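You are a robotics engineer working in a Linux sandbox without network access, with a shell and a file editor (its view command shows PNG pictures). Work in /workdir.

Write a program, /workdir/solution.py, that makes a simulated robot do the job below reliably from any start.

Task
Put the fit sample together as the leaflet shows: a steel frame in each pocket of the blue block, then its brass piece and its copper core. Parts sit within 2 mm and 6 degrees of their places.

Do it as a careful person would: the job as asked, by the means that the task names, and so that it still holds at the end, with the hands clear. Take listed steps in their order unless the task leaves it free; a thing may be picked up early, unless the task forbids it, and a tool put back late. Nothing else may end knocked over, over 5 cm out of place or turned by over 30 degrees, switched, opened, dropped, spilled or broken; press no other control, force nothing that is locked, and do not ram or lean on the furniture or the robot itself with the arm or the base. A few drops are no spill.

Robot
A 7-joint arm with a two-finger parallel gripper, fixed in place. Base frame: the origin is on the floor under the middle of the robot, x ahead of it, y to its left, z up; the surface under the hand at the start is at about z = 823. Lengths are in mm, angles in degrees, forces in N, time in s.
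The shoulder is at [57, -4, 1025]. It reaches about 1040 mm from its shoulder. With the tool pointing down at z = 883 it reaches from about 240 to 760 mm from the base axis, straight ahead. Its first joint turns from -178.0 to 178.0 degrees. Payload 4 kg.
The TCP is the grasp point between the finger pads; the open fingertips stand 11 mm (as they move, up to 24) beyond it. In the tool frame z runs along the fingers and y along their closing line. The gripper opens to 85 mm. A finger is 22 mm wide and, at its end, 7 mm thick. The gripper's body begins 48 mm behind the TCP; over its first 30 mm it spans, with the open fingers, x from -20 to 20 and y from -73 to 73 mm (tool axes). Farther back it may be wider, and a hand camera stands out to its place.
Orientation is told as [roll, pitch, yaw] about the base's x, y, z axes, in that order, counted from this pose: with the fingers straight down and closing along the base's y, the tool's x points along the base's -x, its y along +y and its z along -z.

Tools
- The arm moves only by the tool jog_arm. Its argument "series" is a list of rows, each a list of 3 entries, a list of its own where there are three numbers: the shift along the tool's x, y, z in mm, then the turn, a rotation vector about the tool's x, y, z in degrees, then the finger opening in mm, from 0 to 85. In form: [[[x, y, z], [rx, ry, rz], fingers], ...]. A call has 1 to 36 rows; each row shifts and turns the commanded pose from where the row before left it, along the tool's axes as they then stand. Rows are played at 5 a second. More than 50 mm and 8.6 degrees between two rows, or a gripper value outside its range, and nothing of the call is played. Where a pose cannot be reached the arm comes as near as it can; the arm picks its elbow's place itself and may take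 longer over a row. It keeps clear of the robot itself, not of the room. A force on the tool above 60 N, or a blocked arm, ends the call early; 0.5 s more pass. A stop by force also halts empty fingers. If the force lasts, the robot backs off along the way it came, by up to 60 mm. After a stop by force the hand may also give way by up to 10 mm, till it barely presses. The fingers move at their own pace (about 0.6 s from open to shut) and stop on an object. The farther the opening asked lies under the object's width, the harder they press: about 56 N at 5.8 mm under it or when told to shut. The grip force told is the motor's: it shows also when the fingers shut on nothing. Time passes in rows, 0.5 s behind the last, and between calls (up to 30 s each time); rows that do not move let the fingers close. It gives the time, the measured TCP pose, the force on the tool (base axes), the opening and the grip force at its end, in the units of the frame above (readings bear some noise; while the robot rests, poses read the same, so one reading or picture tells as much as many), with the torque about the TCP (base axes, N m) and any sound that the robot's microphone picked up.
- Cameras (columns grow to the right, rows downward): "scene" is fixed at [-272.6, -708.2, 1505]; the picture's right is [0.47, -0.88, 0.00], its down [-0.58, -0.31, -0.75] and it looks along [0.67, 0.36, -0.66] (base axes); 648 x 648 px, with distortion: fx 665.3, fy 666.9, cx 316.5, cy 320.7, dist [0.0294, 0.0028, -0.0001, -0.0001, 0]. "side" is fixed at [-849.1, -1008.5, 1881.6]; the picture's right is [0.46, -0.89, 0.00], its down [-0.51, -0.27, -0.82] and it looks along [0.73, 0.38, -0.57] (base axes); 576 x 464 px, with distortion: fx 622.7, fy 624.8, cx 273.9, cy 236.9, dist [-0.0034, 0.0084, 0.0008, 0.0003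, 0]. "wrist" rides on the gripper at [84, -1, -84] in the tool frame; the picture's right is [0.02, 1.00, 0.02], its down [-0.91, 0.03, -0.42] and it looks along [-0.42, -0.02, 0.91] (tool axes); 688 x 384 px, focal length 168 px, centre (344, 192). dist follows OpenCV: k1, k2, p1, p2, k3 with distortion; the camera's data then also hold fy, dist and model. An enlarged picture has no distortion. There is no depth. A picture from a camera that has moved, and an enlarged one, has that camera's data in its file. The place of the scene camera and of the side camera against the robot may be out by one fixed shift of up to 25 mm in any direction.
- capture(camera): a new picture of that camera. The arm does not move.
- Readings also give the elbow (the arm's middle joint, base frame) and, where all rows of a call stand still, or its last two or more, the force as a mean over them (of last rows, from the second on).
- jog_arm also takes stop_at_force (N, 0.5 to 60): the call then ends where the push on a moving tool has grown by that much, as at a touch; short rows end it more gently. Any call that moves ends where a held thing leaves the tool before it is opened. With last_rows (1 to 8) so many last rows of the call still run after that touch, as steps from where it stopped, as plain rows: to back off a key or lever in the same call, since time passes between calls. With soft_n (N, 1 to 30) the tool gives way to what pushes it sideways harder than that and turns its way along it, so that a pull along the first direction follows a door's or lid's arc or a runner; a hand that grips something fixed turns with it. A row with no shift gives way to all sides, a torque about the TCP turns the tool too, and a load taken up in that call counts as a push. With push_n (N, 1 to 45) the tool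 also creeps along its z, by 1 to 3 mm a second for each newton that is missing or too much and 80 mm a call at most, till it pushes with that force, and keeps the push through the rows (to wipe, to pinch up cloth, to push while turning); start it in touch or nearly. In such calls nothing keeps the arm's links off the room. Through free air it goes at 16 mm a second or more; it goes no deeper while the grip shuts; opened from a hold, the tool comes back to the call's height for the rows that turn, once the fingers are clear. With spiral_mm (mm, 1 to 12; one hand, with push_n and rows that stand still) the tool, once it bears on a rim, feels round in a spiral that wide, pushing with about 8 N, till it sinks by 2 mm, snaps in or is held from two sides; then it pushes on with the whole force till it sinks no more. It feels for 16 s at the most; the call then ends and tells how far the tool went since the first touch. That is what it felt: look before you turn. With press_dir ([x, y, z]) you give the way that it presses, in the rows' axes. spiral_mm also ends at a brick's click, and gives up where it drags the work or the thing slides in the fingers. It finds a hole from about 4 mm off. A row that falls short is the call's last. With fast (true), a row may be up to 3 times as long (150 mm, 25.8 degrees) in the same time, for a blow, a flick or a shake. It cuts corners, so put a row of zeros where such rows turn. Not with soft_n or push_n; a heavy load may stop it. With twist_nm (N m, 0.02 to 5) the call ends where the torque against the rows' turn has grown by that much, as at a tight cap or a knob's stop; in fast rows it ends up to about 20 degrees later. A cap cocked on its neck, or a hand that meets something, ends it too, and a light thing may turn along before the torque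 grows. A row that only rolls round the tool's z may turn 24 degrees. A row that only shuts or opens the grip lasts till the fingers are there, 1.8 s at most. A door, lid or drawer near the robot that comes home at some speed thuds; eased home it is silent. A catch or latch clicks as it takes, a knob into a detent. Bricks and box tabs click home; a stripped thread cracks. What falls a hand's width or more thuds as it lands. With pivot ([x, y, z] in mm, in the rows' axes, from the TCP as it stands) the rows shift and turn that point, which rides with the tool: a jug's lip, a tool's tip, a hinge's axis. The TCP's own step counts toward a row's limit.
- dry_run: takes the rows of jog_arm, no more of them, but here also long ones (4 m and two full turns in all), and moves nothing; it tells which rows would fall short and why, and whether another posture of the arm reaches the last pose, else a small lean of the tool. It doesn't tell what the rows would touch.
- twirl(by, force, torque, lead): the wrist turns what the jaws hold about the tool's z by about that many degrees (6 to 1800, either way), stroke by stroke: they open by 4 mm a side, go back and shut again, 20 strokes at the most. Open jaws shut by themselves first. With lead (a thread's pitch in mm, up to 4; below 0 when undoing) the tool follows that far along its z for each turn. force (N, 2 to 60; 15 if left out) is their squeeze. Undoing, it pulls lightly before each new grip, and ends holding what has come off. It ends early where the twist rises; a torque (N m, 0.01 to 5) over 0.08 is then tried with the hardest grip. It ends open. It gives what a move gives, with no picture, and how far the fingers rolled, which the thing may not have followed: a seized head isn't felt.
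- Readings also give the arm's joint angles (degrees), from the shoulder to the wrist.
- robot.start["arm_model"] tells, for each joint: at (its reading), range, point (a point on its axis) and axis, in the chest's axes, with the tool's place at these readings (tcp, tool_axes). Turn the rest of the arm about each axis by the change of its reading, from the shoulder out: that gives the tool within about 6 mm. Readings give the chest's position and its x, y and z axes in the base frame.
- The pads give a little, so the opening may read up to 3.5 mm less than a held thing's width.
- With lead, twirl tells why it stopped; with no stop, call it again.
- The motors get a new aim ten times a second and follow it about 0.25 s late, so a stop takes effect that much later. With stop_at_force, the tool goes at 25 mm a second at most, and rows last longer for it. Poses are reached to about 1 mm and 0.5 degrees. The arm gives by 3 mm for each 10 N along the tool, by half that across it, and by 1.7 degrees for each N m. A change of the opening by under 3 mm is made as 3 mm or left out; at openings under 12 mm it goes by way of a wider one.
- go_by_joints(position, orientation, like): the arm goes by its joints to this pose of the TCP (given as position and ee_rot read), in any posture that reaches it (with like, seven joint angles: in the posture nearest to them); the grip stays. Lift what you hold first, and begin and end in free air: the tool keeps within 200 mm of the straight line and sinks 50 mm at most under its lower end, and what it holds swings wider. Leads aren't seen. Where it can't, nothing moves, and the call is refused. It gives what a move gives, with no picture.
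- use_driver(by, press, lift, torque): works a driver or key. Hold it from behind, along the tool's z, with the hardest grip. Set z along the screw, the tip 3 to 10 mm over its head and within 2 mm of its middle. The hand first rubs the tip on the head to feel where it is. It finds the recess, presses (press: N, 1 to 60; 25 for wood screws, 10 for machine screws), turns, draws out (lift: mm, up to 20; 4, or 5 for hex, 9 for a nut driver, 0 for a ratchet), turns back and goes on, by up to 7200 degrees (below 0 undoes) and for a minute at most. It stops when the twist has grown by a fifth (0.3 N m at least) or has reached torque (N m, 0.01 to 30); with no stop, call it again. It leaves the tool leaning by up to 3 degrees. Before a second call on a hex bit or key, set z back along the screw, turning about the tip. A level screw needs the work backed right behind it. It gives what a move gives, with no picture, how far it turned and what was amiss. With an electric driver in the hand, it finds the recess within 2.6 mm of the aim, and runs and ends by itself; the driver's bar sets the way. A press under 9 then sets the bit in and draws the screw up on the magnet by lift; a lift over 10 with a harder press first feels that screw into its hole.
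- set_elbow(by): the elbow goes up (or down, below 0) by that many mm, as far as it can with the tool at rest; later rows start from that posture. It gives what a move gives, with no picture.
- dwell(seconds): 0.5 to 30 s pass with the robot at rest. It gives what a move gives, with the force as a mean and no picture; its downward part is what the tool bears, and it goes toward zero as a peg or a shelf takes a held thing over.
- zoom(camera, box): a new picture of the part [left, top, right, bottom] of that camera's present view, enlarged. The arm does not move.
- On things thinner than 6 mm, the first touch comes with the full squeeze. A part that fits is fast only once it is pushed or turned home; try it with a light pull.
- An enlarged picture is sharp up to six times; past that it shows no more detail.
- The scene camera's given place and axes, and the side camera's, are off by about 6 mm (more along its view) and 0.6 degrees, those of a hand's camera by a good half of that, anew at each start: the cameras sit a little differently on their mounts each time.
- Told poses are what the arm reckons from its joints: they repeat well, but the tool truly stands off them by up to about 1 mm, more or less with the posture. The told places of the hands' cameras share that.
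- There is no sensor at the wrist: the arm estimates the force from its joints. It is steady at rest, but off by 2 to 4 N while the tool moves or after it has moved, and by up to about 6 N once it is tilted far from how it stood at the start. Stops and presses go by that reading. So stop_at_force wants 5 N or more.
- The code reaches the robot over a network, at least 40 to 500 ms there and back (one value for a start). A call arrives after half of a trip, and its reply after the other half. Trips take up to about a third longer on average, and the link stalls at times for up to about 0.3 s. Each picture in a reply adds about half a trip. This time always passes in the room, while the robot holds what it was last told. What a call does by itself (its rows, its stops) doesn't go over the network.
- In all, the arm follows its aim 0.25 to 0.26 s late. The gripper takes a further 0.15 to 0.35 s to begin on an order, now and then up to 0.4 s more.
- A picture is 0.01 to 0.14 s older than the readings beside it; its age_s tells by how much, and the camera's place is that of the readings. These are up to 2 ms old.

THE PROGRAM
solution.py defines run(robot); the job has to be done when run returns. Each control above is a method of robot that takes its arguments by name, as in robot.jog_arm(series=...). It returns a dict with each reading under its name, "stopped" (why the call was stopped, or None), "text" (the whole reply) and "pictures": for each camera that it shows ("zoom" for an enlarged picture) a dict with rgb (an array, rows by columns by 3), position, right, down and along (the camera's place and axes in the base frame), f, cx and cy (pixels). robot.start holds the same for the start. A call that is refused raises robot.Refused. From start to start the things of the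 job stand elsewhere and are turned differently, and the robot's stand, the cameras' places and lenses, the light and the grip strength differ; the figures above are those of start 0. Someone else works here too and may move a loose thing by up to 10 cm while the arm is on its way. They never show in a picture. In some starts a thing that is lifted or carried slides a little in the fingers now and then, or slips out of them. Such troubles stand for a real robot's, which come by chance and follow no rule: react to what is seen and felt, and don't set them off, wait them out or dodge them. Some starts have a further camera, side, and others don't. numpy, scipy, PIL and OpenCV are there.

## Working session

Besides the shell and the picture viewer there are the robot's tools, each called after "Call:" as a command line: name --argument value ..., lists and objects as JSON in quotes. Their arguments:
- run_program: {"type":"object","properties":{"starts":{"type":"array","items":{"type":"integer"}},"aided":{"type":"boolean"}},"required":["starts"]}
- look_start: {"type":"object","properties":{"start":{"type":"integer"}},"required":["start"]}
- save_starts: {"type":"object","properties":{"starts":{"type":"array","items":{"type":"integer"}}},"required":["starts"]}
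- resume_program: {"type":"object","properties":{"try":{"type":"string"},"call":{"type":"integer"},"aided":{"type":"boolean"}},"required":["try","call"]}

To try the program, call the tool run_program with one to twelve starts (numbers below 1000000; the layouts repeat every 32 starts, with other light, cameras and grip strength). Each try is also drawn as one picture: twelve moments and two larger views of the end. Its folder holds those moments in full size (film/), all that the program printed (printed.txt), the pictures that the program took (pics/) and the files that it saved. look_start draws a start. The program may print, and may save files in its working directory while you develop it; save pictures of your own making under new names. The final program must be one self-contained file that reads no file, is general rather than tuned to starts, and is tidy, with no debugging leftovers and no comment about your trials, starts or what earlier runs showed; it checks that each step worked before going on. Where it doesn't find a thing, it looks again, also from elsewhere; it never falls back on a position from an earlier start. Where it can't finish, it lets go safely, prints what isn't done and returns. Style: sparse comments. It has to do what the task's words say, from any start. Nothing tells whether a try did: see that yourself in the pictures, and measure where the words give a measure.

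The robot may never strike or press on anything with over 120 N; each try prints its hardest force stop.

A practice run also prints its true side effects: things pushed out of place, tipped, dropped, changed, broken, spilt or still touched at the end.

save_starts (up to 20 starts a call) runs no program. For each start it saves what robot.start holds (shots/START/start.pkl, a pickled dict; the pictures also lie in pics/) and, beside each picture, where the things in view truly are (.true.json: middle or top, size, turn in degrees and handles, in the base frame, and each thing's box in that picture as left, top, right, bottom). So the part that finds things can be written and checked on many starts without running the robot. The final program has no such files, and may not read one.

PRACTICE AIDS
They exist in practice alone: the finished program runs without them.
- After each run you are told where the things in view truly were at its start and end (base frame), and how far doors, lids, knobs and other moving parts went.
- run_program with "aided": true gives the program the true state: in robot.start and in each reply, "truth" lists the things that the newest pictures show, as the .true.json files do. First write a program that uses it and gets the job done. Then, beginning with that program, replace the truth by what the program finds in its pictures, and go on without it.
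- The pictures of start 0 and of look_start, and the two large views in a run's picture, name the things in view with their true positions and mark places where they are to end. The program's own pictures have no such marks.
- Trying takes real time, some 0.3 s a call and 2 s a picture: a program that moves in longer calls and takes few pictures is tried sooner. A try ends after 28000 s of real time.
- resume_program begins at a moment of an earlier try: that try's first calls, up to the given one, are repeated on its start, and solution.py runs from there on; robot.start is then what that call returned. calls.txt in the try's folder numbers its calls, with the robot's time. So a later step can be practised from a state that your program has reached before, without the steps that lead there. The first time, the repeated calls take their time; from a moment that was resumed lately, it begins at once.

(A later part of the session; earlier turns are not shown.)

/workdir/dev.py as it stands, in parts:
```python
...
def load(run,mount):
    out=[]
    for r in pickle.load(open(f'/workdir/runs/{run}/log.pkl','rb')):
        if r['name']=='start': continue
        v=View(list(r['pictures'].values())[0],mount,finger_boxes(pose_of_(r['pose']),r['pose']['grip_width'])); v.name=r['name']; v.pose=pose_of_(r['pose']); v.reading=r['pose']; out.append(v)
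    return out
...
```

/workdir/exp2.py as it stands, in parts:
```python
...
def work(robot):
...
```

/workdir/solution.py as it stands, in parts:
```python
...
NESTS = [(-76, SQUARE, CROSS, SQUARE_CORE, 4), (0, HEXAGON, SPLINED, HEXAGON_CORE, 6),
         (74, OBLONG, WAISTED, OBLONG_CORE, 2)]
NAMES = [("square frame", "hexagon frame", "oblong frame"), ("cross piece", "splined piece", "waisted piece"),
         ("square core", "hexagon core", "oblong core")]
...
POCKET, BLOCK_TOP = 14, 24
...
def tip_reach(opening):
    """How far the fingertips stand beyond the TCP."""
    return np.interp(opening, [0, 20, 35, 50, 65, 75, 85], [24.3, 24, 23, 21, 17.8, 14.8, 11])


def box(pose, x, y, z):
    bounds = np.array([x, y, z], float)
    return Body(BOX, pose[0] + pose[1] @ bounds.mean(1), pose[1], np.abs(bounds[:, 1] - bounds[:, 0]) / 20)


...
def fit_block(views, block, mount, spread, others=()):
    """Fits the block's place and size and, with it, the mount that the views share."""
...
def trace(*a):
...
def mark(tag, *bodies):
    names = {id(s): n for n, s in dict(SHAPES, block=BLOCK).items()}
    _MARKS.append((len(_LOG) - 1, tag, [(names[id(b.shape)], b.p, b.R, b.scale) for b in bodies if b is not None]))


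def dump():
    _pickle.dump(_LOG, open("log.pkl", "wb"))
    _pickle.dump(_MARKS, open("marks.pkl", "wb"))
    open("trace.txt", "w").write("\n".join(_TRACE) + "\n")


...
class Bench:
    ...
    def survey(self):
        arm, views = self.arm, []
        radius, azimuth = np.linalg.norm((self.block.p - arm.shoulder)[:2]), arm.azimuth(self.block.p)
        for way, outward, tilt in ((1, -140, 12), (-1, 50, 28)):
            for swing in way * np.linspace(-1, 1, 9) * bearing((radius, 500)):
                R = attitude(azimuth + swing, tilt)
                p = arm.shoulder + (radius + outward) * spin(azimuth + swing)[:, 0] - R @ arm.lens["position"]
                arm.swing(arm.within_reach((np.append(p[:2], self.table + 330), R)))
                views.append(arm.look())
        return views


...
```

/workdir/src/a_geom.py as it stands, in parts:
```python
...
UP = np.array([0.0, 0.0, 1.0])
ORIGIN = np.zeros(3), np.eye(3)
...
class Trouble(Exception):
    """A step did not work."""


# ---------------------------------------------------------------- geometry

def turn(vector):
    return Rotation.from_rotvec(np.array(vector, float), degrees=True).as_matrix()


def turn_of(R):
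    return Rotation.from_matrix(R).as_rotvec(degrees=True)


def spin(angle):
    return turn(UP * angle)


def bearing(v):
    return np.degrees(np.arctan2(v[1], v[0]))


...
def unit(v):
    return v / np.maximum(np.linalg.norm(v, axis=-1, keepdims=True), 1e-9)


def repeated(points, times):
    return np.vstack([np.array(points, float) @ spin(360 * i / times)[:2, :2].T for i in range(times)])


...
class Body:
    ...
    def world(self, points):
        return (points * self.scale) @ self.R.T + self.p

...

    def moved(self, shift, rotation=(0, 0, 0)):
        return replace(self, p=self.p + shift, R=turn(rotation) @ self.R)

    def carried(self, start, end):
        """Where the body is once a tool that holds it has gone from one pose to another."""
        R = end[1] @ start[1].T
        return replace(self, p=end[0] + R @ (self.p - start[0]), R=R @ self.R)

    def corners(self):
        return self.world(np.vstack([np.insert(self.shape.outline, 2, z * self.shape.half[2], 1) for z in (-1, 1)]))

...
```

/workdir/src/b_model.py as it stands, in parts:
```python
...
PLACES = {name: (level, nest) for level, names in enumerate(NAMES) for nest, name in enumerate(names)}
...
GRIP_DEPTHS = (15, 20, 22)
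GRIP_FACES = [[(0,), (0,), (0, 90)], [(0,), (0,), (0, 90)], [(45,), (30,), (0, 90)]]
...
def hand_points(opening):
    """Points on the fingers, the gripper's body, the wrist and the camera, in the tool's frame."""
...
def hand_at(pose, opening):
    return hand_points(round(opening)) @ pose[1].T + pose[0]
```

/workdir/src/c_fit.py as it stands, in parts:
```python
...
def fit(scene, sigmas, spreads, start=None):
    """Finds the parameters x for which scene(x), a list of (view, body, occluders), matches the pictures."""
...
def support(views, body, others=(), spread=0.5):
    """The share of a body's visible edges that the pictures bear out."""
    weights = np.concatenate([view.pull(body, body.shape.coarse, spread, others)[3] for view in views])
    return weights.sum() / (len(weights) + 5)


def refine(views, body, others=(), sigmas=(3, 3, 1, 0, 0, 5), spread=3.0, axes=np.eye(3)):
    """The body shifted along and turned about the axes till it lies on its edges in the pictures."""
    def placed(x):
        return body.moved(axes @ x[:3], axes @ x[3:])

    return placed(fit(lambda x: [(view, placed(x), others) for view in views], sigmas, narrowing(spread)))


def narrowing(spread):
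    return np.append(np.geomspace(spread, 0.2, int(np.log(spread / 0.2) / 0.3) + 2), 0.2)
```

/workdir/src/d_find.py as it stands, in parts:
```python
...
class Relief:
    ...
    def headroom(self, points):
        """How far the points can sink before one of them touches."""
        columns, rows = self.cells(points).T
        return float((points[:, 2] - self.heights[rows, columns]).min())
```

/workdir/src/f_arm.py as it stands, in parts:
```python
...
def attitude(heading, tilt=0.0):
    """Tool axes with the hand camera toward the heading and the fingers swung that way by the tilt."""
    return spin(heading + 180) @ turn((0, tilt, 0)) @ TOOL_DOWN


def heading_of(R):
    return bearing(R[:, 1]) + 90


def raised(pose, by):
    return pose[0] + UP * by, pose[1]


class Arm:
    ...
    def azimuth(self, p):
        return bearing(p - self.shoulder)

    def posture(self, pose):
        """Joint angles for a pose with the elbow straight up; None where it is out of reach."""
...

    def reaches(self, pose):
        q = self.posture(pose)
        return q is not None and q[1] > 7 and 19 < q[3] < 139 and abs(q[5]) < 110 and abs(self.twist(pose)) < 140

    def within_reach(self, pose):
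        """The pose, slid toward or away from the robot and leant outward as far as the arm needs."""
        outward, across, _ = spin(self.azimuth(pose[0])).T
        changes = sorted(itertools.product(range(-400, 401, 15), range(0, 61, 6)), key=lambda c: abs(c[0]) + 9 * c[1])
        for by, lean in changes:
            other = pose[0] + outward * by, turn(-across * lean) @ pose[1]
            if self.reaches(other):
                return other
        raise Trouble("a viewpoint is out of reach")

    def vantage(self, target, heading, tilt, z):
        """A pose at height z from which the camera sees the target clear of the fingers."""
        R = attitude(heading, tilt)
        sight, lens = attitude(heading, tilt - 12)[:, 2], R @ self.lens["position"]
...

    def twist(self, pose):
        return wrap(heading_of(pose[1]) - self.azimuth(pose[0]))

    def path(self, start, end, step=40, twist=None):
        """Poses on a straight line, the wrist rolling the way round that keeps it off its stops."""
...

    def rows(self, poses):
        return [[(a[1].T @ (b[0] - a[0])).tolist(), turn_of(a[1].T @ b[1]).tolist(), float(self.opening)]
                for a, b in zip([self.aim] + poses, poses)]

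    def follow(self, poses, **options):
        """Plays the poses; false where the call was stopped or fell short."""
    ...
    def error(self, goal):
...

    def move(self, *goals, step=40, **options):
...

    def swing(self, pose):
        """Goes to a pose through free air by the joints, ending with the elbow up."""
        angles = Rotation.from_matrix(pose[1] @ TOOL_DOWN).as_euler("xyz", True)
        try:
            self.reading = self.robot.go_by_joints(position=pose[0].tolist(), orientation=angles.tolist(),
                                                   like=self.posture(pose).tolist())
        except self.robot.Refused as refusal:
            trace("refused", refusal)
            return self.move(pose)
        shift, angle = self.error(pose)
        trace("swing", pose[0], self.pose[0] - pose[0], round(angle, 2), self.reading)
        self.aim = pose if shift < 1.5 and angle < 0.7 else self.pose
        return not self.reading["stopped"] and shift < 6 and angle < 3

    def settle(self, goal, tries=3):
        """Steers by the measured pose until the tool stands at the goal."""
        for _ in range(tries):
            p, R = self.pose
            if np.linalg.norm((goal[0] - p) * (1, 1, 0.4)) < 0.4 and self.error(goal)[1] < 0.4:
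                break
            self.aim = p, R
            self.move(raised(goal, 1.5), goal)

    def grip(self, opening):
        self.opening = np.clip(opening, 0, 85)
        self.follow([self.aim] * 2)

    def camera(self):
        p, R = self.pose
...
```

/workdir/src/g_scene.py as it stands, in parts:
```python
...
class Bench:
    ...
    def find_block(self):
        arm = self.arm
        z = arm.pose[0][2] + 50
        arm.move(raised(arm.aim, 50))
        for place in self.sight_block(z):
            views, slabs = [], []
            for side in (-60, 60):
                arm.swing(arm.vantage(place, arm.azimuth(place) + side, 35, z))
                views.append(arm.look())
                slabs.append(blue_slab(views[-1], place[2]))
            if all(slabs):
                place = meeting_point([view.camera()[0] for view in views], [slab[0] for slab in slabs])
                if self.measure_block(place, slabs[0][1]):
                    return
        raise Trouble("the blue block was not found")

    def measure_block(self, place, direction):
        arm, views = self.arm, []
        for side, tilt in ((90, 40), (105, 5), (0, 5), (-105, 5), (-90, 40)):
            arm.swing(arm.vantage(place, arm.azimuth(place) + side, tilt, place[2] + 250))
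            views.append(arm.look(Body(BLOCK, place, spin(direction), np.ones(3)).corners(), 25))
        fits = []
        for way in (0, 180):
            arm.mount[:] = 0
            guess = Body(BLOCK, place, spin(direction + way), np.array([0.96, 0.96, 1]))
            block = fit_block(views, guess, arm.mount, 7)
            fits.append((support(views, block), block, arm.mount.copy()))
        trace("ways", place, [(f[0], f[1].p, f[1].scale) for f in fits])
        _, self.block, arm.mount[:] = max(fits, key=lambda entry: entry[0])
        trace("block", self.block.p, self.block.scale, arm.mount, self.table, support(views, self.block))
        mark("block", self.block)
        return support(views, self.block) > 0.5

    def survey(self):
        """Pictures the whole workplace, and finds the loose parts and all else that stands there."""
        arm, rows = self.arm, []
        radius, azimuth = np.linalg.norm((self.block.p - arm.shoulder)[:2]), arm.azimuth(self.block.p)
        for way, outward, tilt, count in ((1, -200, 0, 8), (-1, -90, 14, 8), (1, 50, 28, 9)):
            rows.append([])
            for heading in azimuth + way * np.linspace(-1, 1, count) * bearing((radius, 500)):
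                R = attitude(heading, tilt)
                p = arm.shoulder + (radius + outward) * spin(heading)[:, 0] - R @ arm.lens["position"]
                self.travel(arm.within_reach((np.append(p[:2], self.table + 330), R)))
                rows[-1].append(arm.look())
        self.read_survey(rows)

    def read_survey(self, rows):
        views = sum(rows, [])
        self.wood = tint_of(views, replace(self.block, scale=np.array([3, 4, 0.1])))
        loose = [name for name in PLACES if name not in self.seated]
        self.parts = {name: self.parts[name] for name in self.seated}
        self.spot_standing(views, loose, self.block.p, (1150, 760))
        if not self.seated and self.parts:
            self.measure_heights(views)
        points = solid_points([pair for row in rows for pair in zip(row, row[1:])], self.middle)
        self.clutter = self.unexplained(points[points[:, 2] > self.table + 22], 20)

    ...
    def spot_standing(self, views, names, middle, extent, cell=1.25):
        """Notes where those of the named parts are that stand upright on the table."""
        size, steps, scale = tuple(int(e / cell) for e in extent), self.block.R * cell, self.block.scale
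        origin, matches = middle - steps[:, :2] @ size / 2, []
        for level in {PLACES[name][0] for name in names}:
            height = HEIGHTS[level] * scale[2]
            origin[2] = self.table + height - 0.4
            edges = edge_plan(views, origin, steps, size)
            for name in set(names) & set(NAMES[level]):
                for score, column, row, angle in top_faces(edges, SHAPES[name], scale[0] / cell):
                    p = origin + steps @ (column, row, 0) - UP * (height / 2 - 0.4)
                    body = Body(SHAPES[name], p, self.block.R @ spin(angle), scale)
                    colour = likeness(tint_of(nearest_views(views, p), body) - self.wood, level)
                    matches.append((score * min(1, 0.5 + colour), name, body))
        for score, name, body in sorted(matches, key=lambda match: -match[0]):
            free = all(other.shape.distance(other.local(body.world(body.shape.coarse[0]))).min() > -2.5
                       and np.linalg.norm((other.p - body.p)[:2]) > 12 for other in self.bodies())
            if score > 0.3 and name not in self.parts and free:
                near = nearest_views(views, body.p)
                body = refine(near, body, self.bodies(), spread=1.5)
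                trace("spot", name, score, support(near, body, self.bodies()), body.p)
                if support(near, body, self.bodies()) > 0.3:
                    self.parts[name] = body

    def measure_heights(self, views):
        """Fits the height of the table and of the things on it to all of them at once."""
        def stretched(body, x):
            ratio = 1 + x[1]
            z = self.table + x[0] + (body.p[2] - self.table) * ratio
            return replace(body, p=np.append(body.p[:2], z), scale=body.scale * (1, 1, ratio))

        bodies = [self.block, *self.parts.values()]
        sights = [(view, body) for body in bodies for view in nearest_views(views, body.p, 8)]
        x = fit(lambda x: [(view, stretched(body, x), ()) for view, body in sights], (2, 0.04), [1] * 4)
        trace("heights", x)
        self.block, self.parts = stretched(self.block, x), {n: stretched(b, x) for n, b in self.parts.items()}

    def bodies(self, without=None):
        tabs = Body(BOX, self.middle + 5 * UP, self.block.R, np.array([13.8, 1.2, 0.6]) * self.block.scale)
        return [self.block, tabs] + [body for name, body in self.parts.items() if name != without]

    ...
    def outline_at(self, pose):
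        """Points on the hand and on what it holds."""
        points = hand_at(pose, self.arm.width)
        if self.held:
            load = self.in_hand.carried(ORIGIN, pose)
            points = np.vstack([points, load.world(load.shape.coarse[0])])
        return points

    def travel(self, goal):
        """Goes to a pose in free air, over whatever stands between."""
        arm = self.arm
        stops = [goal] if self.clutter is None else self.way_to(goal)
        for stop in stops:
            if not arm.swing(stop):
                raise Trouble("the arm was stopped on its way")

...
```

```bash
cd /workdir && python - <<'E'
s=open('src/c_fit.py').read()
a=s.index('def refine'); b=s.index('def narrowing')
s=s[:a]+'''def refine(views, body, others=(), shift=(3, 3, 1), rotation=(0, 0, 5), stretch=0.0, spread=3.0, axes=np.eye(3)):
    """The body laid onto its edges in the pictures, free to move by about the given amounts."""
    def placed(x):
        return replace(body.moved(axes @ x[:3], axes @ x[3:6]), scale=body.scale + UP * x[6])

    x = fit(lambda x: [(view, placed(x), others) for view in views], (*shift, *rotation, stretch), narrowing(spread))
    return placed(x)


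'''+s[b:]
open('src/c_fit.py','w').write(s)

s=open('src/g_scene.py').read()
a=s.index('    def measure_heights'); b=s.index('    def bodies')
s=s[:a]+s[b:]
s=s.replace('''        if not self.seated and self.parts:
            self.measure_heights(views)
''','')
s=s.replace("if support(near, body, self.bodies()) > 0.3:","if support(near, body, self.bodies()) > 0.2:")
s=s.replace('''                if self.measure_block(place, slabs[0][1]):
                    return
''','''                views = self.measure_block(place, slabs[0][1])
                if support(views, self.block) > 0.45:
                    return views
''').replace("        return support(views, self.block) > 0.5\n","        return views\n")
s=s.replace('''    def survey(self):''','''    def calibrate(self, views):
        """Adds close views of the block, which tell a shift of the camera from a turn."""
        for side, tilt in ((0, 30), (70, 20), (115, 0), (0, -10), (-115, 0), (-70, 20)):
            if self.face(self.block.p, side, tilt, 70):
                views = views + [self.arm.look(self.block.corners())]
        self.block = fit_block(views, self.block, self.arm.mount, 2.5, list(self.parts.values()))
        self.parts = {name: body.moved(UP * (self.table - body.foot)) for name, body in self.parts.items()}
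        trace("block", self.block.p, self.block.scale, self.arm.mount, self.table, support(views, self.block))
        mark("block", self.block)

    def face(self, target, side, tilt, height):
        """Brings the camera to bear on a target from one side; false where there is no room for that."""
        arm, relief = self.arm, self.relief(8)
        for z in target[2] + height + np.arange(0, 160, 20):
            pose = arm.vantage(target, arm.azimuth(target) + side, tilt, z)
            if relief.headroom(self.outline_at(pose)) > 20:
                self.travel(pose)
                return True
        return False

    def survey(self):''')
open('src/g_scene.py','w').write(s)

s=open('src/f_arm.py').read()
a=s.index('    def reaches'); b=s.index('    def within_reach')
s=s[:a]+'''    def pose_at(self, joints):
        base, lift, _, elbow, roll, bend, twist = joints
        upper, fore = [spin(base) @ turn((0, angle, 0)) for angle in (lift, lift + elbow)]
        R = fore @ Rotation.from_euler("ZYZ", (-roll, bend, 180 - twist), True).as_matrix()
        return self.shoulder + self.links @ [upper[:, 2], fore[:, 2], R[:, 2]], R

    def reaches(self, pose):
        q = self.posture(pose)
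        return q is not None and q[1] > 4 and 17 < q[3] < 141 and abs(q[5]) < 111 and abs(q[6]) < 160

    def steers(self, low, high):
        """Whether the tool can be jogged between two poses without straightening the wrist."""
        if not (self.reaches(low) and self.reaches(high)):
            return False
        bends = self.posture(low)[5], self.posture(high)[5]
        return min(bends) > 13 or max(bends) < -13

'''+s[b:]
a=s.index('    def twist'); b=s.index('    def rows')
s=s[:a]+'''    def path(self, goal, step):
        (p, R), rotation = self.aim, turn_of(goal[1] @ self.aim[1].T)
        n = int(max(np.linalg.norm(goal[0] - p) / step, np.linalg.norm(rotation) / 8)) + 1
        return [(p + t * (goal[0] - p), turn(t * rotation) @ R) for t in np.arange(1, n + 1) / n]

    def sweep(self, stops):
        """The poses that the tool passes when it goes by the joints from here through the stops."""
        here = self.posture(self.pose)
        postures = [self.reading["joint angles"] if here is None else here, *map(self.posture, stops)]
        for start, end in zip(postures, postures[1:]):
            steps = np.abs(end - start) @ (0.8, 0.6, 0, 0.5, 0.3, 0.3, 0.1)
            yield from map(self.pose_at, np.linspace(start, end, int(steps) + 3)[1:])

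'''+s[b:]
a=s.index('    def move'); b=s.index('    def swing')
s=s[:a]+'''    def move(self, goal, step=15, **options):
        return self.follow(self.path(goal, step), **options)

'''+s[b:]
s=s.replace("    def swing(self, pose):","    def swing(self, pose, splits=2):")
s=s.replace('''            return self.move(pose)
''','''            passed = list(self.sweep([pose]))
            halves = passed[len(passed) // 2], pose
            return splits > 0 and all(self.swing(half, splits - 1) for half in halves)
''')
s=s.replace("self.move(raised(goal, 1.5), goal)","self.follow(self.path(raised(goal, 1.5), 15) + [goal])")
open('src/f_arm.py','w').write(s)
E
cat > src/h_job.py <<'E'
# ---------------------------------------------------------------- the job

@dataclass
class Grasp:
    pose: tuple
    width: float
    opening: float
    cost: float


def closing_lines(name, body):
    """Bearings along which level fingers can close on a part."""
    if body.lean > 25:
        return [bearing(body.R[:, 2]) + way for way in (90, 270)]
    level, nest = PLACES[name]
    return [bearing(body.R @ spin(face + angle)[:, 0]) for face in GRIP_FACES[level][nest]
            for angle in range(0, 360, 360 // body.shape.symmetry)]


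def width_between(body, R):
    """How wide a part is between two fingers with these axes."""
    points = (body.world(body.shape.fine[0]) - body.p) @ R
    across = points @ unit(np.cross(R.T @ body.R[:, 2], (0, 1, 0)))
    return np.ptp(points[np.abs(across) < 11, 1])


class Job(Bench):
    def goal(self, name, body):
        """The part as it is to sit in the block."""
        p = self.block.world(np.array([NESTS[PLACES[name][1]][0], 0, 0]))
        p[2] = self.block.top - POCKET * self.block.scale[2] + body.shape.half[2] * body.scale[2]
        return replace(body, p=p, R=self.block.R)

    def seat(self, name):
        level, nest = PLACES[name]
        return self.parts[NAMES[level - 1][nest]] if level else self.block

    def grasps(self, name):
        """The ways to take a part where it is, the best first."""
        arm, body, found = self.arm, self.parts[name], []
        tight, roomy = self.relief(2, name), self.relief(7, name)
        full = GRIP_DEPTHS[PLACES[name][0]] * body.scale[2]
        for line, tilt in itertools.product(closing_lines(name, body), range(-25, 75, 5)):
            R, options = attitude(line + 90, tilt), []
            width, dip = width_between(body, R), 11 * abs(R[2, 0])
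            for spare, share in itertools.product((16, 10, 6), (1, 0.7)):
                if body.lean > 25:
                    anchor, lowest = body.p, max(body.p[2] - 9 * share - dip, self.table + 2.5)
                else:
                    lowest = body.top - full * share - dip * 0.4
                    anchor = np.append(body.p[:2], (body.top + lowest + dip) / 2)
                bite = np.clip((anchor[2] - lowest - dip) / -R[2, 2], 6, 14)
                tips = np.append((anchor + bite * R[:, 2])[:2], lowest + dip)
                pose, opening = (tips - tip_reach(width) * R[:, 2], R), min(85, width + spare)
                points = np.vstack([hand_at(pose, opening), hand_at(pose, width)])
                if tight.headroom(points) > 1.5:
                    cost = abs(tilt) + 16 - spare + 60 * (1 - share) + 20 * (roomy.headroom(points) < 2)
                    options.append(Grasp(pose, width, opening, cost))
            for grasp in sorted(options, key=lambda option: option.cost)[:1]:
                if arm.steers(grasp.pose, raised(grasp.pose, 45)):
                    found.append(replace(grasp, cost=grasp.cost + arm.strain(grasp.pose)))
        return sorted(found, key=lambda grasp: grasp.cost)

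    def seatings(self, name, in_hand, width, reliefs):
        """Tool poses that have the held part in its place, with their costs."""
        goal = self.goal(name, in_hand)
        over = turn((180 * (in_hand.R[2, 2] > 0), 0, 0))
        for angle in range(0, 360, 360 // goal.shape.symmetry):
            R = goal.R @ spin(angle) @ over @ in_hand.R.T
            pose = goal.p - R @ in_hand.p, R
            points = np.vstack([hand_at(pose, min(85, width + 8)), hand_at(pose, width)])
            short, crowded = [max(0, 1.5 - relief.headroom(points)) for relief in reliefs]
            depth = self.seat(name).top - goal.foot
            if short < min(18, depth - 4) and self.arm.steers(raised(pose, short), raised(pose, depth + 20)):
                yield self.arm.strain(pose) + short + 20 * (crowded > short + 5), pose

    def stagings(self, in_hand, width, relief):
        """Tool poses that stand the held part on a free spot of the table, handy for taking it again."""
        arm, ring = self.arm, np.vstack([repeated([(r, 0)], 16) for r in np.linspace(0, in_hand.shape.radius + 28, 5)])
        for spot in self.spots:
            regrip = spot + UP * 45, attitude(arm.azimuth(spot))
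            if relief.headroom(spot + np.insert(ring, 2, 1, 1)) < 0 or not arm.steers(regrip, raised(regrip, 45)):
                continue
            for end, side in itertools.product((1, -1), sorted(range(-120, 121, 30), key=abs)):
                upright = Rotation.align_vectors(UP, end * in_hand.R[:, 2])[0].as_matrix()
                R = spin(arm.azimuth(spot) + side - heading_of(upright)) @ upright
                pose = spot + UP * in_hand.shape.half[2] * in_hand.scale[2] - R @ in_hand.p, R
                if (R[2, 2] < 0 and relief.headroom(hand_at(pose, min(85, width + 10))) > 1
                        and arm.steers(pose, raised(pose, 45))):
                    yield pose

    def choose_grasp(self, name):
        """The best grasp that can seat the part, or else one that can stand it somewhere better."""
        body, grasps, reliefs = self.parts[name], self.grasps(name), (self.relief(2, name), self.relief(7, name))
        least, best = 110, None
        for grasp in grasps if body.lean < 25 else []:
            if grasp.cost < least:
                for cost, _ in self.seatings(name, body.carried(grasp.pose, ORIGIN), grasp.width, reliefs):
                    if grasp.cost + cost < least:
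                        least, best = grasp.cost + cost, grasp
        for grasp in [] if best else grasps:
            if next(self.stagings(body.carried(grasp.pose, ORIGIN), grasp.width, reliefs[1]), None):
                best = grasp
                break
        if best is None:
            raise Trouble(f"there is no room to take the {name}")
        trace("grasp", len(grasps), least, best.cost, best.width, best.opening, turn_of(best.pose[1] @ attitude(heading_of(best.pose[1])).T), self.arm.posture(best.pose))
        return best

    def clear_over(self, pose, gap=15):
        return raised(pose, max(0, gap - self.relief(4).headroom(self.outline_at(pose))))

    def inspect(self, name, spread=3.0):
        """Looks at a loose part from where the hand is; false if it is not where it was."""
        body, others = self.parts[name], self.bodies(name)
        views = [self.arm.look(body.corners())]
        if body.lean < 3:
            seen = refine(views, body, others, stretch=0.02, spread=spread)
        else:
            seen = refine(views, body, others, rotation=(2, 2, 5), spread=spread)
        trace("inspect", seen.p - body.p, turn_of(seen.R @ body.R.T), seen.scale, seen.foot - self.table, support(views, seen, others))
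        mark("inspect", seen)
        if support(views, seen, others) < 0.45:
            return False
        self.parts[name] = seen
        return True

    def pick(self, name):
        arm = self.arm
        grasp = self.choose_grasp(name)
        for _ in range(3):
            arm.grip(grasp.opening)
            self.travel(self.clear_over(grasp.pose))
            if not self.inspect(name):
                raise Lost(self.parts.pop(name).p)
            grasp = self.choose_grasp(name)
            over = np.append(grasp.pose[0][:2], arm.pose[0][2]), grasp.pose[1]
            if max(arm.error(over)) < 8:
                break
        else:
            raise Trouble(f"the {name} does not keep its place")
        arm.grip(grasp.opening)
        arm.settle(over)
        if not arm.move(grasp.pose, 5, stop_at_force=10):
            raise Trouble(f"the fingers met something beside the {name}")
        body = self.parts[name]
        if not self.inspect(name, 1.5) or np.linalg.norm(self.parts[name].p - body.p) > 4:
            raise Lost(self.parts.pop(name).p)
        arm.grip(grasp.width - 9)
        trace("width", grasp.width, arm.width)
        if not -4.5 < arm.width - grasp.width < 3:
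            raise Lost(self.parts.pop(name).p)
        self.held, self.in_hand = name, self.parts.pop(name).carried(arm.pose, ORIGIN)
        self.in_hand = self.in_hand.moved((0, -self.in_hand.p[1], 0))
        arm.move(self.clear_over(arm.aim), 8)
        self.measure_held()

    def check_held(self):
        arm = self.arm
        if self.held and arm.width < arm.opening + 2:
            self.held = None
            raise Lost(self.in_hand.carried(ORIGIN, arm.pose).p)

    def measure_held(self, spread=3.0, also=()):
        """Sees how the part sits in the fingers."""
        self.check_held()
        arm, body = self.arm, self.in_hand.carried(ORIGIN, self.arm.pose)
        views = [arm.look(np.vstack([body.corners(), *also]), 12)]
        seen = refine(views, body, (), (2, 1, 2), (1, 4, 1), spread=spread, axes=arm.pose[1])
        trace("held", (seen.p - body.p) @ arm.pose[1], turn_of(seen.R @ body.R.T) @ arm.pose[1], support(views, seen))
        mark("held", seen)
        self.in_hand = seen.carried(arm.pose, ORIGIN)
        return views

    def deliver(self, name):
        arm, reliefs = self.arm, (self.relief(2), self.relief(7))
        seatings = list(self.seatings(name, self.in_hand, arm.width, reliefs))
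        if not seatings:
            return self.stand_aside()
        pose = min(seatings, key=lambda seating: seating[0])[1]
        goal = self.in_hand.carried(ORIGIN, pose)
        self.travel(self.clear_over(pose))
        for attempt in range(3):
            self.line_up(name, goal)
            if self.lower_in(name, goal, feel=attempt > 0):
                return self.release()
            self.check_held()
            arm.move(self.clear_over(arm.aim, 10), 5)
        self.stand_aside()

    def line_up(self, name, goal):
        """Brings the held part just over its seat, judging both in the same picture."""
        arm, seat = self.arm, self.seat(name)
        fixed = [self.block] + [self.parts[other] for other in self.seated]
        for look in range(5):
            view, = self.measure_held(1.5 if look else 3, [goal.moved(UP * 5).corners()])
            shift = fit(lambda x: [(view, body.moved(x), [self.in_hand.carried(ORIGIN, arm.pose)]
                                    + [other.moved(x) for other in fixed if other is not body]) for body in fixed],
                        (1, 1, 0.5), narrowing(1.2))
            R = goal.R @ self.in_hand.R.T
            over = goal.p + shift + UP * (seat.top + 4 - goal.foot) - R @ self.in_hand.p, R
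            trace("line up", shift, over[0] - arm.pose[0], arm.error(over)[1])
            mark("line", self.in_hand.carried(ORIGIN, arm.pose), *[body.moved(shift) for body in fixed])
            close = max(arm.error(over)) < 1.5
            if not close:
                arm.move((np.append(over[0][:2], max(over[0][2], arm.pose[0][2])), R))
            arm.settle(over)
            if close and look:
                return
        raise Trouble(f"the {name} could not be lined up")

    def lower_in(self, name, goal, feel):
        arm, seat = self.arm, self.seat(name)

        def to_go():
            fingers = self.relief(2).headroom(hand_at(arm.pose, arm.width)) - 1.5
            return min(fingers, self.in_hand.carried(ORIGIN, arm.pose).foot - goal.foot)

        arm.move(raised(arm.aim, -min(7, to_go())), 1.5, stop_at_force=12)
        entered = self.in_hand.carried(ORIGIN, arm.pose).foot < seat.top - 2
        if arm.reading["stopped"] and not entered:
            if not feel:
                return False
            arm.follow([arm.aim] * 4, push_n=10, spiral_mm=3, press_dir=(-arm.aim[1][2]).tolist())
        arm.move(raised(arm.aim, -max(0, to_go())), 3, stop_at_force=20)
        trace("lowered", to_go())
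        return to_go() < 2.5

    def stand_aside(self):
        arm = self.arm
        pose = next(self.stagings(self.in_hand, arm.width, self.relief(7)), None)
        if pose is None:
            raise Trouble(f"there is no room to put the {self.held} down")
        goal = self.in_hand.carried(ORIGIN, pose)
        self.travel(self.clear_over(pose))
        self.measure_held()
        R = goal.R @ self.in_hand.R.T
        pose = goal.p - R @ self.in_hand.p, R
        arm.move(self.clear_over(pose, 8))
        arm.move(raised(pose, -1.5), 2, stop_at_force=8)
        self.release()

    def release(self):
        arm = self.arm
        self.parts[self.held] = self.in_hand.carried(ORIGIN, arm.pose)
        self.held = None
        arm.grip(arm.width + 9)
        arm.move(self.clear_over(arm.aim), 8)

    def confirm(self, name):
        """Whether the part is seen to sit in its place."""
        goal, others = self.goal(name, self.parts[name]), self.bodies(name)
        if np.linalg.norm((self.parts[name].p - goal.p)[:2]) > 5:
            return False
        views = [self.arm.look(goal.corners(), 15)]
        seen = refine(views, goal, others, (0.5, 0.5, 3), (0, 0, 1), spread=1.5)
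        trace("confirm", seen.p - goal.p, support(views, seen, others))
        mark("confirm", seen)
        if support(views, seen, others) < 0.45 or np.linalg.norm(seen.p - goal.p) > 2.5:
            raise Lost(self.parts.pop(name).p)
        self.parts[name] = goal
        self.seated.add(name)
        return True

    def search(self, name, place):
        self.survey()

    def back_off(self):
        arm = self.arm
        if not self.held:
            arm.grip(max(arm.opening, arm.width + 6 * (arm.width > arm.opening + 1)))
        arm.move(self.clear_over(raised(arm.pose, 30)), 8)

    def install(self, name):
        place = None
        for _ in range(4):
            trace("=====", name)
            try:
                if self.held is None:
                    if name not in self.parts:
                        self.search(name, place)
                    if name not in self.parts:
                        break
                    self.pick(name)
                self.deliver(name)
                if self.confirm(name):
                    return
            except Trouble as trouble:
                trace("TROUBLE", repr(trouble))
                place = trouble.args[0] if isinstance(trouble, Lost) else None
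                self.back_off()
        raise Trouble(f"the {name} could not be put in")

    def do(self):
        views = self.find_block()
        self.survey()
        self.calibrate(views)
        hull = cv2.convexHull(np.float32([body.p[:2] for body in self.bodies()]))
        grid = [self.middle + self.block.R @ (x, y, 0) for x in range(-360, 361, 20) for y in range(-240, 241, 20)]
        self.spots = sorted((p for p in grid if cv2.pointPolygonTest(hull, tuple(p[:2]), True) > -15),
                            key=lambda p: np.linalg.norm(p - self.middle))
        for name in PLACES:
            self.install(name)
        self.face(self.block.p, 0, 10, 160)


def run(robot):
    job = Job(robot)
    try:
        job.do()
    except Trouble as trouble:
        print(trouble)
    finally:
        dump()
E
python - <<'E'
s=open('/workdir/src/a_geom.py').read()
s=s.replace('''    """A step did not work."""
''','''    """A step did not work."""


class Lost(Trouble):
    """A part is not where it should be; the argument is the place where it was last."""
''')
open('/workdir/src/a_geom.py','w').write(s)
s=open('/workdir/src/f_arm.py').read()
s=s.replace('''    def within_reach''','''    def strain(self, pose):
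        """A cost that grows toward awkward postures."""
        q = np.abs(self.posture(pose))
        return q[6] / 12 + max(0, q[6] - 110) / 3 + max(0, 32 - q[3]) + max(0, 25 - q[5]) / 2

    def within_reach''')
s=s.replace('''    def grip(self, opening):
        self.opening = np.clip(opening, 0, 85)
        self.follow([self.aim] * 2)
''','''    def grip(self, opening):
        if abs(np.clip(opening, 0, 85) - self.opening) > 1.5:
            self.opening = np.clip(opening, 0, 85)
            self.follow([self.aim] * 2)
''')
open('/workdir/src/f_arm.py','w').write(s)
s=open('/workdir/src/g_scene.py').read()
s=s.replace('''            if not arm.swing(stop):
                raise''','''            arrived = arm.swing(stop)
            self.check_held()
            if not arrived:
                raise''')
open('/workdir/src/g_scene.py','w').write(s)
E
cat src/*.py > solution.py; python -c "
from dev import *
class Rb: start=pickle.load(open('shots/0/start.pkl','rb'))
a=Arm(Rb); p=(np.array([600.,-300,900]),attitude(40,30)); print(a.pose_at(a.posture(p))[0], a.pose_at(a.posture(p))[1]-p[1], hand_points(40).shape)"
```

```text
[ 600. -300.  900.] [[-0.  0.  0.]
 [ 0.  0.  0.]
 [ 0.  0.  0.]] (1214, 3)
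```

Call:
run_program --starts '[15]' --aided true

```text
start 15: the program ran to its end; ended at 143 s after 82 calls; force stops 0; side effects: none; picture: runs/013_start15/film.png
truly, at the start (base frame, mm): square frame middle [347.0, -7.0, 693.0], turned -101.0 degrees; cross piece middle [686.0, -313.0, 698.0], turned -9.0 degrees; square core middle [533.0, -283.0, 704.0], turned 95.0 degrees; hexagon frame middle [694.0, -120.0, 693.0], turned 136.0 degrees; splined piece middle [419.0, -266.0, 698.0], turned -139.0 degrees; hexagon core middle [619.0, -344.0, 704.0], turned 146.0 degrees; oblong frame middle [359.0, -454.0, 693.0], turned -168.0 degrees; waisted piece middle [417.0, 64.0, 698.0], turned -174.0 degrees; oblong core middle [703.0, 158.0, 704.0], turned 26.0 degrees
truly, at the end (base frame, mm): square frame middle [347.0, -7.0, 693.0], turned -101.0 degrees; cross piece middle [686.0, -313.0, 698.0], turned -9.0 degrees; square core middle [533.0, -283.0, 704.0], turned 95.0 degrees; hexagon frame middle [694.0, -120.0, 693.0], turned 136.0 degrees; splined piece middle [419.0, -266.0, 698.0], turned -139.0 degrees; hexagon core middle [619.0, -344.0, 704.0], turned 146.0 degrees; oblong frame middle [359.0, -454.0, 693.0], turned -168.0 degrees; waisted piece middle [417.0, 64.0, 698.0], turned -174.0 degrees; oblong core middle [703.0, 158.0, 704.0], turned 26.0 degrees; leaflet middle [893.0, -104.0, 796.0], turned -102.0 degrees
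the square frame could not be put in
```

```bash
cd /workdir && grep -v -e ^picture -e ^swing runs/013_start15/trace.txt | cut -c1-200
```

```text
jog 4 {} [ 308.1 -287.7 1025.9] [ 0.  -0.1  0.7] 0.10 t1.4 F[-0.1, 0.6, -0.9] T[0.09, 0.01, -0.01] w85.1 g0.0 q[-47, 11, 3, 98, -1, 71, -130]  
slab 0.31 (array([ 518.51, -130.22,  700.9 ]), 82.40203094482422)
slab 0.40 (array([ 511.78, -114.13,  700.9 ]), 82.04630279541016)
slab 0.39 (array([ 514.54, -109.65,  700.9 ]), 81.90340423583984)
ways [ 511.94 -111.84  707.58] [(0.5826189332497523, array([ 511.76, -110.93,  695.41]), array([0.94, 0.94, 0.97])), (0.7801127091423383, array([ 511.74, -110.74,  695.46]), array([0.94, 0.94, 0.92]))
block [ 511.74 -110.74  695.46] [0.94 0.94 0.92] [-0.76  3.27 -0.34 -0.01 -0.03 -0.  ] 680.21 0.78
spot oblong frame 0.69 0.72 [ 358.51 -454.88  690.38]
spot waisted piece 0.65 0.68 [416.55  64.55 696.41]
spot oblong core 0.63 0.60 [704.   157.57 702.79]
spot square frame 0.60 0.56 [347.54  -7.44 690.78]
spot square core 0.58 0.64 [ 532.43 -283.43  703.07]
spot hexagon core 0.58 0.62 [ 619.52 -345.06  702.98]
spot hexagon frame 0.56 0.57 [ 693.98 -120.69  691.  ]
spot cross piece 0.54 0.60 [ 685.75 -313.41  696.56]
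spot splined piece 0.51 0.50 [ 418.84 -266.29  697.25]
block [ 511.67 -110.58  695.32] [0.95 0.95 0.92] [-1.32  3.6  -2.24 -0.03  0.1  -0.28] 680.15 0.75
===== square frame
grasp 8 26.03 20.53 48.98 64.98 [14.73 -2.82  0.  ] [-18.26  44.35   0.   137.09 -88.    14.88   5.6 ]
jog 2 {} [508.56 -40.36 765.46] [0.74 0.56 0.34] 0.18 t136.2 F[0.5, 0.2, -0.2] T[0.08, 0.05, -0.14] w65.3 g0.0 q[10, 43, 2, 108, 34, 35, -121]  {'mean force': [0.47, 0.09, -0.09]}
TROUBLE Trouble('there is no free way for the hand')
jog 4 {} [509.3 -39.8 795.8] [0.3 0.1 0.3] 0.00 t137.9 F[0.6, 0.9, -1.9] T[-0.01, -0.03, -0.17] w65.3 g0.0 q[9, 40, 1, 107, 32, 39, -118]  
===== square frame
grasp 8 26.03 20.53 48.98 64.98 [14.73 -2.82  0.  ] [-18.26  44.35   0.   137.09 -88.    14.88   5.6 ]
TROUBLE Trouble('there is no free way for the hand')
jog 4 {} [509.6 -39.7 826.1] [-0.1  0.   0.4] 0.00 t139.6 F[0.1, 1.2, -2.1] T[-0.12, 0.0, -0.18] w65.3 g0.1 q[8, 36, 0, 106, 30, 43, -115]  
===== square frame
grasp 8 26.03 20.53 48.98 64.98 [14.73 -2.82  0.  ] [-18.26  44.35   0.   137.09 -88.    14.88   5.6 ]
TROUBLE Trouble('there is no free way for the hand')
jog 4 {} [509.5 -39.7 856.5] [0.5 0.2 0.3] 0.00 t141.4 F[0.1, 1.0, -1.8] T[-0.22, 0.03, -0.01] w65.3 g0.1 q[8, 33, -1, 104, 28, 47, -112]  
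===== square frame
grasp 8 26.03 20.53 48.98 64.98 [14.73 -2.82  0.  ] [-18.26  44.35   0.   137.09 -88.    14.88   5.6 ]
TROUBLE Trouble('there is no free way for the hand')
jog 4 {} [510.  -39.5 886.8] [ 0.2 -0.2 -0.2] 0.00 t143.2 F[-1.0, 1.6, -1.2] T[-0.13, -0.17, 0.12] w65.3 g0.0 q[6, 30, -3, 102, 27, 52, -110]  
```

```bash
cd /workdir && python - <<'E'
s=open('src/g_scene.py').read()
s=s.replace('''        """Points on the hand and on what it holds."""
        points = hand_at(pose, self.arm.width)
        if self.held:
            load = self.in_hand.carried(ORIGIN, pose)
            points = np.vstack([points, load.world(load.shape.coarse[0])])
        return points
''','''        """Points on the hand and on what it holds, or else on the gap between its fingers."""
        width = self.arm.width
        load = self.in_hand.carried(ORIGIN, pose) if self.held else box(
            pose, (-11, 11), (-width / 2, width / 2), (0, tip_reach(width)))
        return np.vstack([hand_at(pose, width), load.world(load.shape.coarse[0])])
''')
open('src/g_scene.py','w').write(s)
E
cat src/*.py > solution.py
```

```text
(no output)
```

Call:
run_program --starts '[15]' --aided true

```text
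start 15: the program ran to its end; ended at 469 s after 361 calls; force stops 0; side effects: none; picture: runs/014_start15/film.png
truly, at the start (base frame, mm): square frame middle [347.0, -7.0, 693.0], turned -101.0 degrees; cross piece middle [686.0, -313.0, 698.0], turned -9.0 degrees; square core middle [533.0, -283.0, 704.0], turned 95.0 degrees; hexagon frame middle [694.0, -120.0, 693.0], turned 136.0 degrees; splined piece middle [419.0, -266.0, 698.0], turned -139.0 degrees; hexagon core middle [619.0, -344.0, 704.0], turned 146.0 degrees; oblong frame middle [359.0, -454.0, 693.0], turned -168.0 degrees; waisted piece middle [417.0, 64.0, 698.0], turned -174.0 degrees; oblong core middle [703.0, 158.0, 704.0], turned 26.0 degrees
truly, at the end (base frame, mm): square frame middle [522.0, -39.0, 702.0], turned -98.0 degrees; cross piece middle [522.0, -39.0, 707.0], turned 82.0 degrees; square core middle [522.0, -39.0, 713.0], turned 172.0 degrees; hexagon frame middle [511.0, -110.0, 702.0], turned 82.0 degrees; splined piece middle [511.0, -110.0, 707.0], turned -98.0 degrees; hexagon core middle [511.0, -110.0, 713.0], turned 142.0 degrees; oblong frame middle [502.0, -179.0, 702.0], turned 82.0 degrees; waisted piece middle [502.0, -179.0, 707.0], turned 82.0 degrees; oblong core middle [502.0, -179.0, 713.0], turned -98.0 degrees; leaflet middle [893.0, -104.0, 796.0], turned -102.0 degrees
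```

```bash
cd /workdir && grep -v -e ^picture -e ^swing -e ^jog -e ^spot -e ^slab runs/014_start15/trace.txt | cut -c1-160
```

```text
ways [ 512.01 -111.64  707.2 ] [(0.5706389692426564, array([ 511.79, -110.89,  695.31]), array([0.94, 0.94, 0.96])), (0.7618072971334964, array([ 511.8 , -110.5
block [ 511.8  -110.57  695.56] [0.94 0.94 0.95] [-1.31  3.    1.   -0.04  0.04  0.04] 679.96 0.76
block [ 511.75 -110.5   695.06] [0.95 0.95 0.92] [-1.21  3.22 -1.93 -0.1   0.08 -0.29] 679.84 0.75
===== square frame
grasp 10 18.12 13.20 48.77 64.77 [1.85 9.83 0.  ] [ -3.    44.04   0.   126.7   -4.04  19.22  -3.74]
inspect [ 0.52 -3.83  0.06] [0.   0.   5.07] [0.94 0.94 0.95] 0.05 0.03
TROUBLE Lost(array([347.26,  -7.74, 692.13]))
===== square frame
grasp 5 44.35 18.75 49.22 65.22 [ 1.7 14.9  0. ] [-16.    44.59   0.   132.64   8.04  17.74   1.5 ]
inspect [0.78 0.31 0.6 ] [0.   0.   0.04] [0.95 0.95 0.91] 0.14 0.84
grasp 5 44.33 18.65 49.22 65.22 [ 1.69 14.9  -0.  ] [-15.9   44.48   0.   132.52   7.89  17.97   1.59]
inspect [-1.22 -0.35 -0.02] [0.   0.   0.01] [0.95 0.95 0.91] 0.12 0.82
width 49.22 49.30
held [ 0.74  0.31 -0.4 ] [ 0.09 -0.14 -0.01] 0.82
held [-0.26  0.04 -0.21] [0.03 0.09 0.08] 0.80
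line up [-0.03 -0.12 -0.03] [  0.32  -0.05 -10.18] 0.24
held [-0.19  0.19  0.09] [-0.04  0.07 -0.04] 0.80
line up [-0.19 -0.28  0.19] [-0.09  0.23 -0.53] 0.26
lowered -0.33
confirm [-0.34 -0.05  0.34] 0.83
===== hexagon frame
grasp 67 29.54 4.75 49.22 65.22 [0. 0. 0.] [-10.72  65.9    0.    58.21   0.    55.9   57.01]
inspect [ 0.74 -0.25  0.3 ] [0.   0.   0.21] [0.95 0.95 0.91] 0.21 0.80
grasp 66 29.66 4.77 49.22 65.22 [0. 0. 0.] [-10.73  65.97   0.    57.95   0.    56.08  57.23]
inspect [ 0.17 -0.25  0.18] [0.   0.   0.01] [0.95 0.95 0.91] 0.41 0.77
width 49.22 49.30
held [ 0.12  0.1  -0.13] [ 0.05 -0.16  0.02] 0.80
held [-0.46  0.17 -0.23] [-0.03 -0.01  0.05] 0.79
line up [-0.58  0.17  0.16] [  0.06   0.02 -10.08] 0.23
held [0.49 0.01 0.18] [-0.07  0.15 -0.02] 0.79
line up [-0.3  -0.15  0.27] [ 0.31 -0.26  0.5 ] 0.28
lowered 0.40
confirm [-0.01  0.16  0.5 ] 0.78
===== oblong frame
grasp 59 16.39 5.72 62.48 78.48 [0. 0. 0.] [-56.66  55.63   0.    85.61   0.    38.75  68.59]
inspect [-0.24 -0.22  0.94] [ 0.    0.   -0.06] [0.95 0.95 0.91] 0.43 0.81
grasp 59 16.53 5.71 62.48 78.48 [0. 0. 0.] [-56.69  55.54   0.    85.6   -0.    38.86  68.56]
inspect [-0.    0.    0.13] [0.   0.   0.01] [0.95 0.95 0.91] 0.52 0.77
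width 62.48 62.40
held [-0.56  0.19  0.37] [ 0.05 -0.09  0.02] 0.76
held [ 0.88  0.2  -0.54] [-0.04  0.11 -0.09] 0.72
line up [-0.4   0.33  0.75] [ -0.57   0.6  -10.2 ] 0.25
held [-0.11 -0.14  0.18] [-0.03  0.04  0.01] 0.74
line up [-0.35  0.42  0.43] [-0.29  0.09  0.36] 0.29
lowered 0.87
confirm [-0.13  0.31  0.39] 0.76
===== cross piece
grasp 33 34.90 6.00 35.97 51.97 [0. 0. 0.] [-26.51  74.22   0.    36.39  -0.    69.39 -71.97]
inspect [ 0.   -0.51  0.16] [ 0.   0.  -0.2] [0.95 0.95 0.91] 0.09 0.84
grasp 34 35.06 6.01 35.97 51.97 [0. 0. 0.] [-26.55  74.26   0.    36.27   0.    69.48 -72.13]
inspect [-0.24  0.02  0.17] [0.   0.   0.03] [0.95 0.95 0.91] 0.31 0.78
width 35.97 36.00
held [0.1  0.44 0.09] [ 0.15 -0.06  0.02] 0.76
held [-0.47 -0.43 -0.06] [-0.13 -0.1   0.12] 0.80
line up [-0.32  0.02 -0.32] [ -0.1   -0.56 -11.32] 0.34
held [ 0.07  0.18 -0.1 ] [-0.    0.06 -0.04] 0.77
line up [-0.25 -0.01 -0.12] [0.05 0.3  0.57] 0.43
lowered -0.06
confirm [ 0.03 -0.43  0.19] 0.81
===== splined piece
grasp 73 30.09 1.00 37.86 53.86 [0. 0. 0.] [-36.46  47.22   0.   106.73  -0.    26.05 -11.96]
inspect [-0.37  0.09  0.5 ] [0.   0.   0.01] [0.95 0.95 0.92] 0.19 0.79
grasp 73 30.20 0.99 37.86 53.86 [0. 0. 0.] [-36.48  47.14   0.   106.8    0.    26.07 -11.93]
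inspect [-0.07 -0.1  -0.15] [ 0.    0.   -0.01] [0.95 0.95 0.91] 0.10 0.80
width 37.86 37.60
held [-0.23  0.52  0.12] [ 0.07 -0.07 -0.02] 0.78
held [-0.12 -0.27 -0.38] [-0.   -0.14 -0.07] 0.78
line up [-0.14 -0.15  0.45] [ -0.04  -0.26 -10.37] 0.26
held [-0.09 -0.01  0.15] [ 0.   -0.    0.03] 0.80
line up [-0.29  0.03  0.07] [-0.3  0.2 -1. ] 0.32
lowered -0.65
confirm [-0.04  0.17  0.19] 0.81
===== waisted piece
grasp 29 40.78 6.30 47.33 63.33 [-0.57  4.97  0.  ] [  9.99  44.35   0.   117.79  -0.77  22.86  -2.7 ]
inspect [ 0.11 -0.39  0.43] [ 0.    0.   -0.21] [0.95 0.95 0.91] 0.52 0.76
grasp 29 40.94 6.27 47.33 63.33 [-0.55  4.97  0.  ] [  9.91  44.28   0.   117.78  -0.8   22.93  -2.81]
inspect [0.1  0.07 0.16] [0.   0.   0.01] [0.95 0.95 0.91] 0.68 0.76
width 47.33 47.20
held [-0.21  0.32  0.46] [ 0.03 -0.08 -0.35] 0.78
held [ 0.35 -0.28  0.17] [ 0.06 -0.05  0.04] 0.72
line up [-0.29  0.01  0.22] [ -0.17  -0.15 -10.39] 0.23
held [-0.2   0.25 -0.17] [0.04 0.17 0.02] 0.76
line up [-0.45  0.35  0.25] [ 0.19 -0.59  0.26] 0.17
lowered 0.27
confirm [-0.59  0.52  0.25] 0.75
===== square core
grasp 55 34.55 20.74 16.06 32.06 [0. 0. 0.] [-30.77  53.92   0.    83.94   0.    42.14  -8.83]
inspect [-0.43 -0.95  0.13] [0.   0.   0.09] [0.95 0.95 0.92] 0.47 0.88
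grasp 55 34.62 20.72 16.06 32.06 [0. 0. 0.] [-30.88  53.92   0.    83.91  -0.    42.17  -8.63]
inspect [-0.02  0.04  0.06] [ 0.    0.   -0.02] [0.95 0.95 0.92] 0.62 0.88
width 16.06 16.00
held [-0.    0.39  0.73] [ 0.15 -0.21  0.26] 0.83
held [-0.19 -0.3  -0.35] [-0.18  0.09 -0.09] 0.79
line up [ 0.22 -0.25  0.18] [  0.98  -0.11 -10.9 ] 0.23
held [ 0.4   0.3  -0.15] [ 0.44 -0.    0.19] 0.80
line up [ 0.39 -0.32  0.09] [-0.18  0.76 -0.34] 0.38
lowered -0.29
confirm [ 0.46 -0.15  0.19] 0.81
===== hexagon core
grasp 72 12.41 0.03 16.09 32.09 [0. 0. 0.] [-31.58  65.99   0.    53.91   0.    60.1   -0.33]
inspect [-0.59 -0.65 -0.06] [ 0.    0.   -1.82] [0.95 0.95 0.91] 0.24 0.89
grasp 72 12.76 0.17 16.09 32.09 [0. 0. 0.] [-31.66  65.97   0.    53.97  -0.    60.06  -2.07]
inspect [ 0.16 -0.1  -0.03] [0.   0.   0.03] [0.95 0.95 0.91] 0.28 0.89
width 16.09 16.00
held [-0.46  0.32 -0.35] [ 0.02 -0.18  0.03] 0.86
held [ 0.45 -0.04  0.08] [-0.02  0.27  0.08] 0.81
line up [-0.07  0.28  0.12] [ -0.03  -0.01 -10.2 ] 0.32
held [ 0.57 -0.12 -0.31] [0.11 0.3  0.04] 0.80
line up [-0.13  0.1   0.04] [-0.66  0.63  0.1 ] 0.60
lowered -0.50
confirm [-0.07  0.11  1.  ] 0.83
===== oblong core
grasp 50 17.58 0.98 26.51 42.51 [0. 0. 0.] [13.84 66.87  0.   51.97 -0.   61.16 11.81]
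inspect [ 0.43 -0.57  0.74] [0.   0.   0.51] [0.95 0.95 0.92] 0.64 0.89
grasp 50 17.82 1.03 26.51 42.51 [0. 0. 0.] [13.78 66.85  0.   51.86 -0.   61.28 12.38]
inspect [-0.21 -0.38 -0.42] [ 0.    0.   -0.15] [0.95 0.95 0.91] 0.34 0.87
width 26.51 26.40
held [-0.05  0.22 -0.38] [-0.06 -0.2  -0.13] 0.85
held [0.74 0.02 0.02] [ 0.07  0.37 -0.14] 0.83
line up [-0.59  0.52  0.03] [ -0.68   1.29 -10.31] 0.32
held [-0.13 -0.27  0.05] [0.02 0.06 0.09] 0.83
line up [-0.45  0.49 -0.07] [ 0.07 -0.06  0.25] 0.35
lowered 0.26
confirm [-0.03  0.48  1.03] 0.81
```

```bash
cd /workdir; ls runs/014_start15 runs/014_start15/film; du -sh runs/014_start15; df -h . | tail -1; head -3 runs/014_start15/calls.txt | cut -c1-200
```

```text
runs/014_start15:
calls.txt
film
film.png
log.pkl
marks.pkl
pics
printed.txt
solution.py
trace.txt

runs/014_start15/film:
00_0s.png
01_24s.png
02_54s.png
03_72s.png
04_110s.png
05_138s.png
06_174s.png
07_223s.png
08_277s.png
09_326s.png
10_405s.png
11_469s.png
131M	runs/014_start15
/dev/vda        252G  2.7G   79G   4% /
1 1.4 s jog_arm
2 5.7 s go_by_joints
3 5.8 s zoom
```

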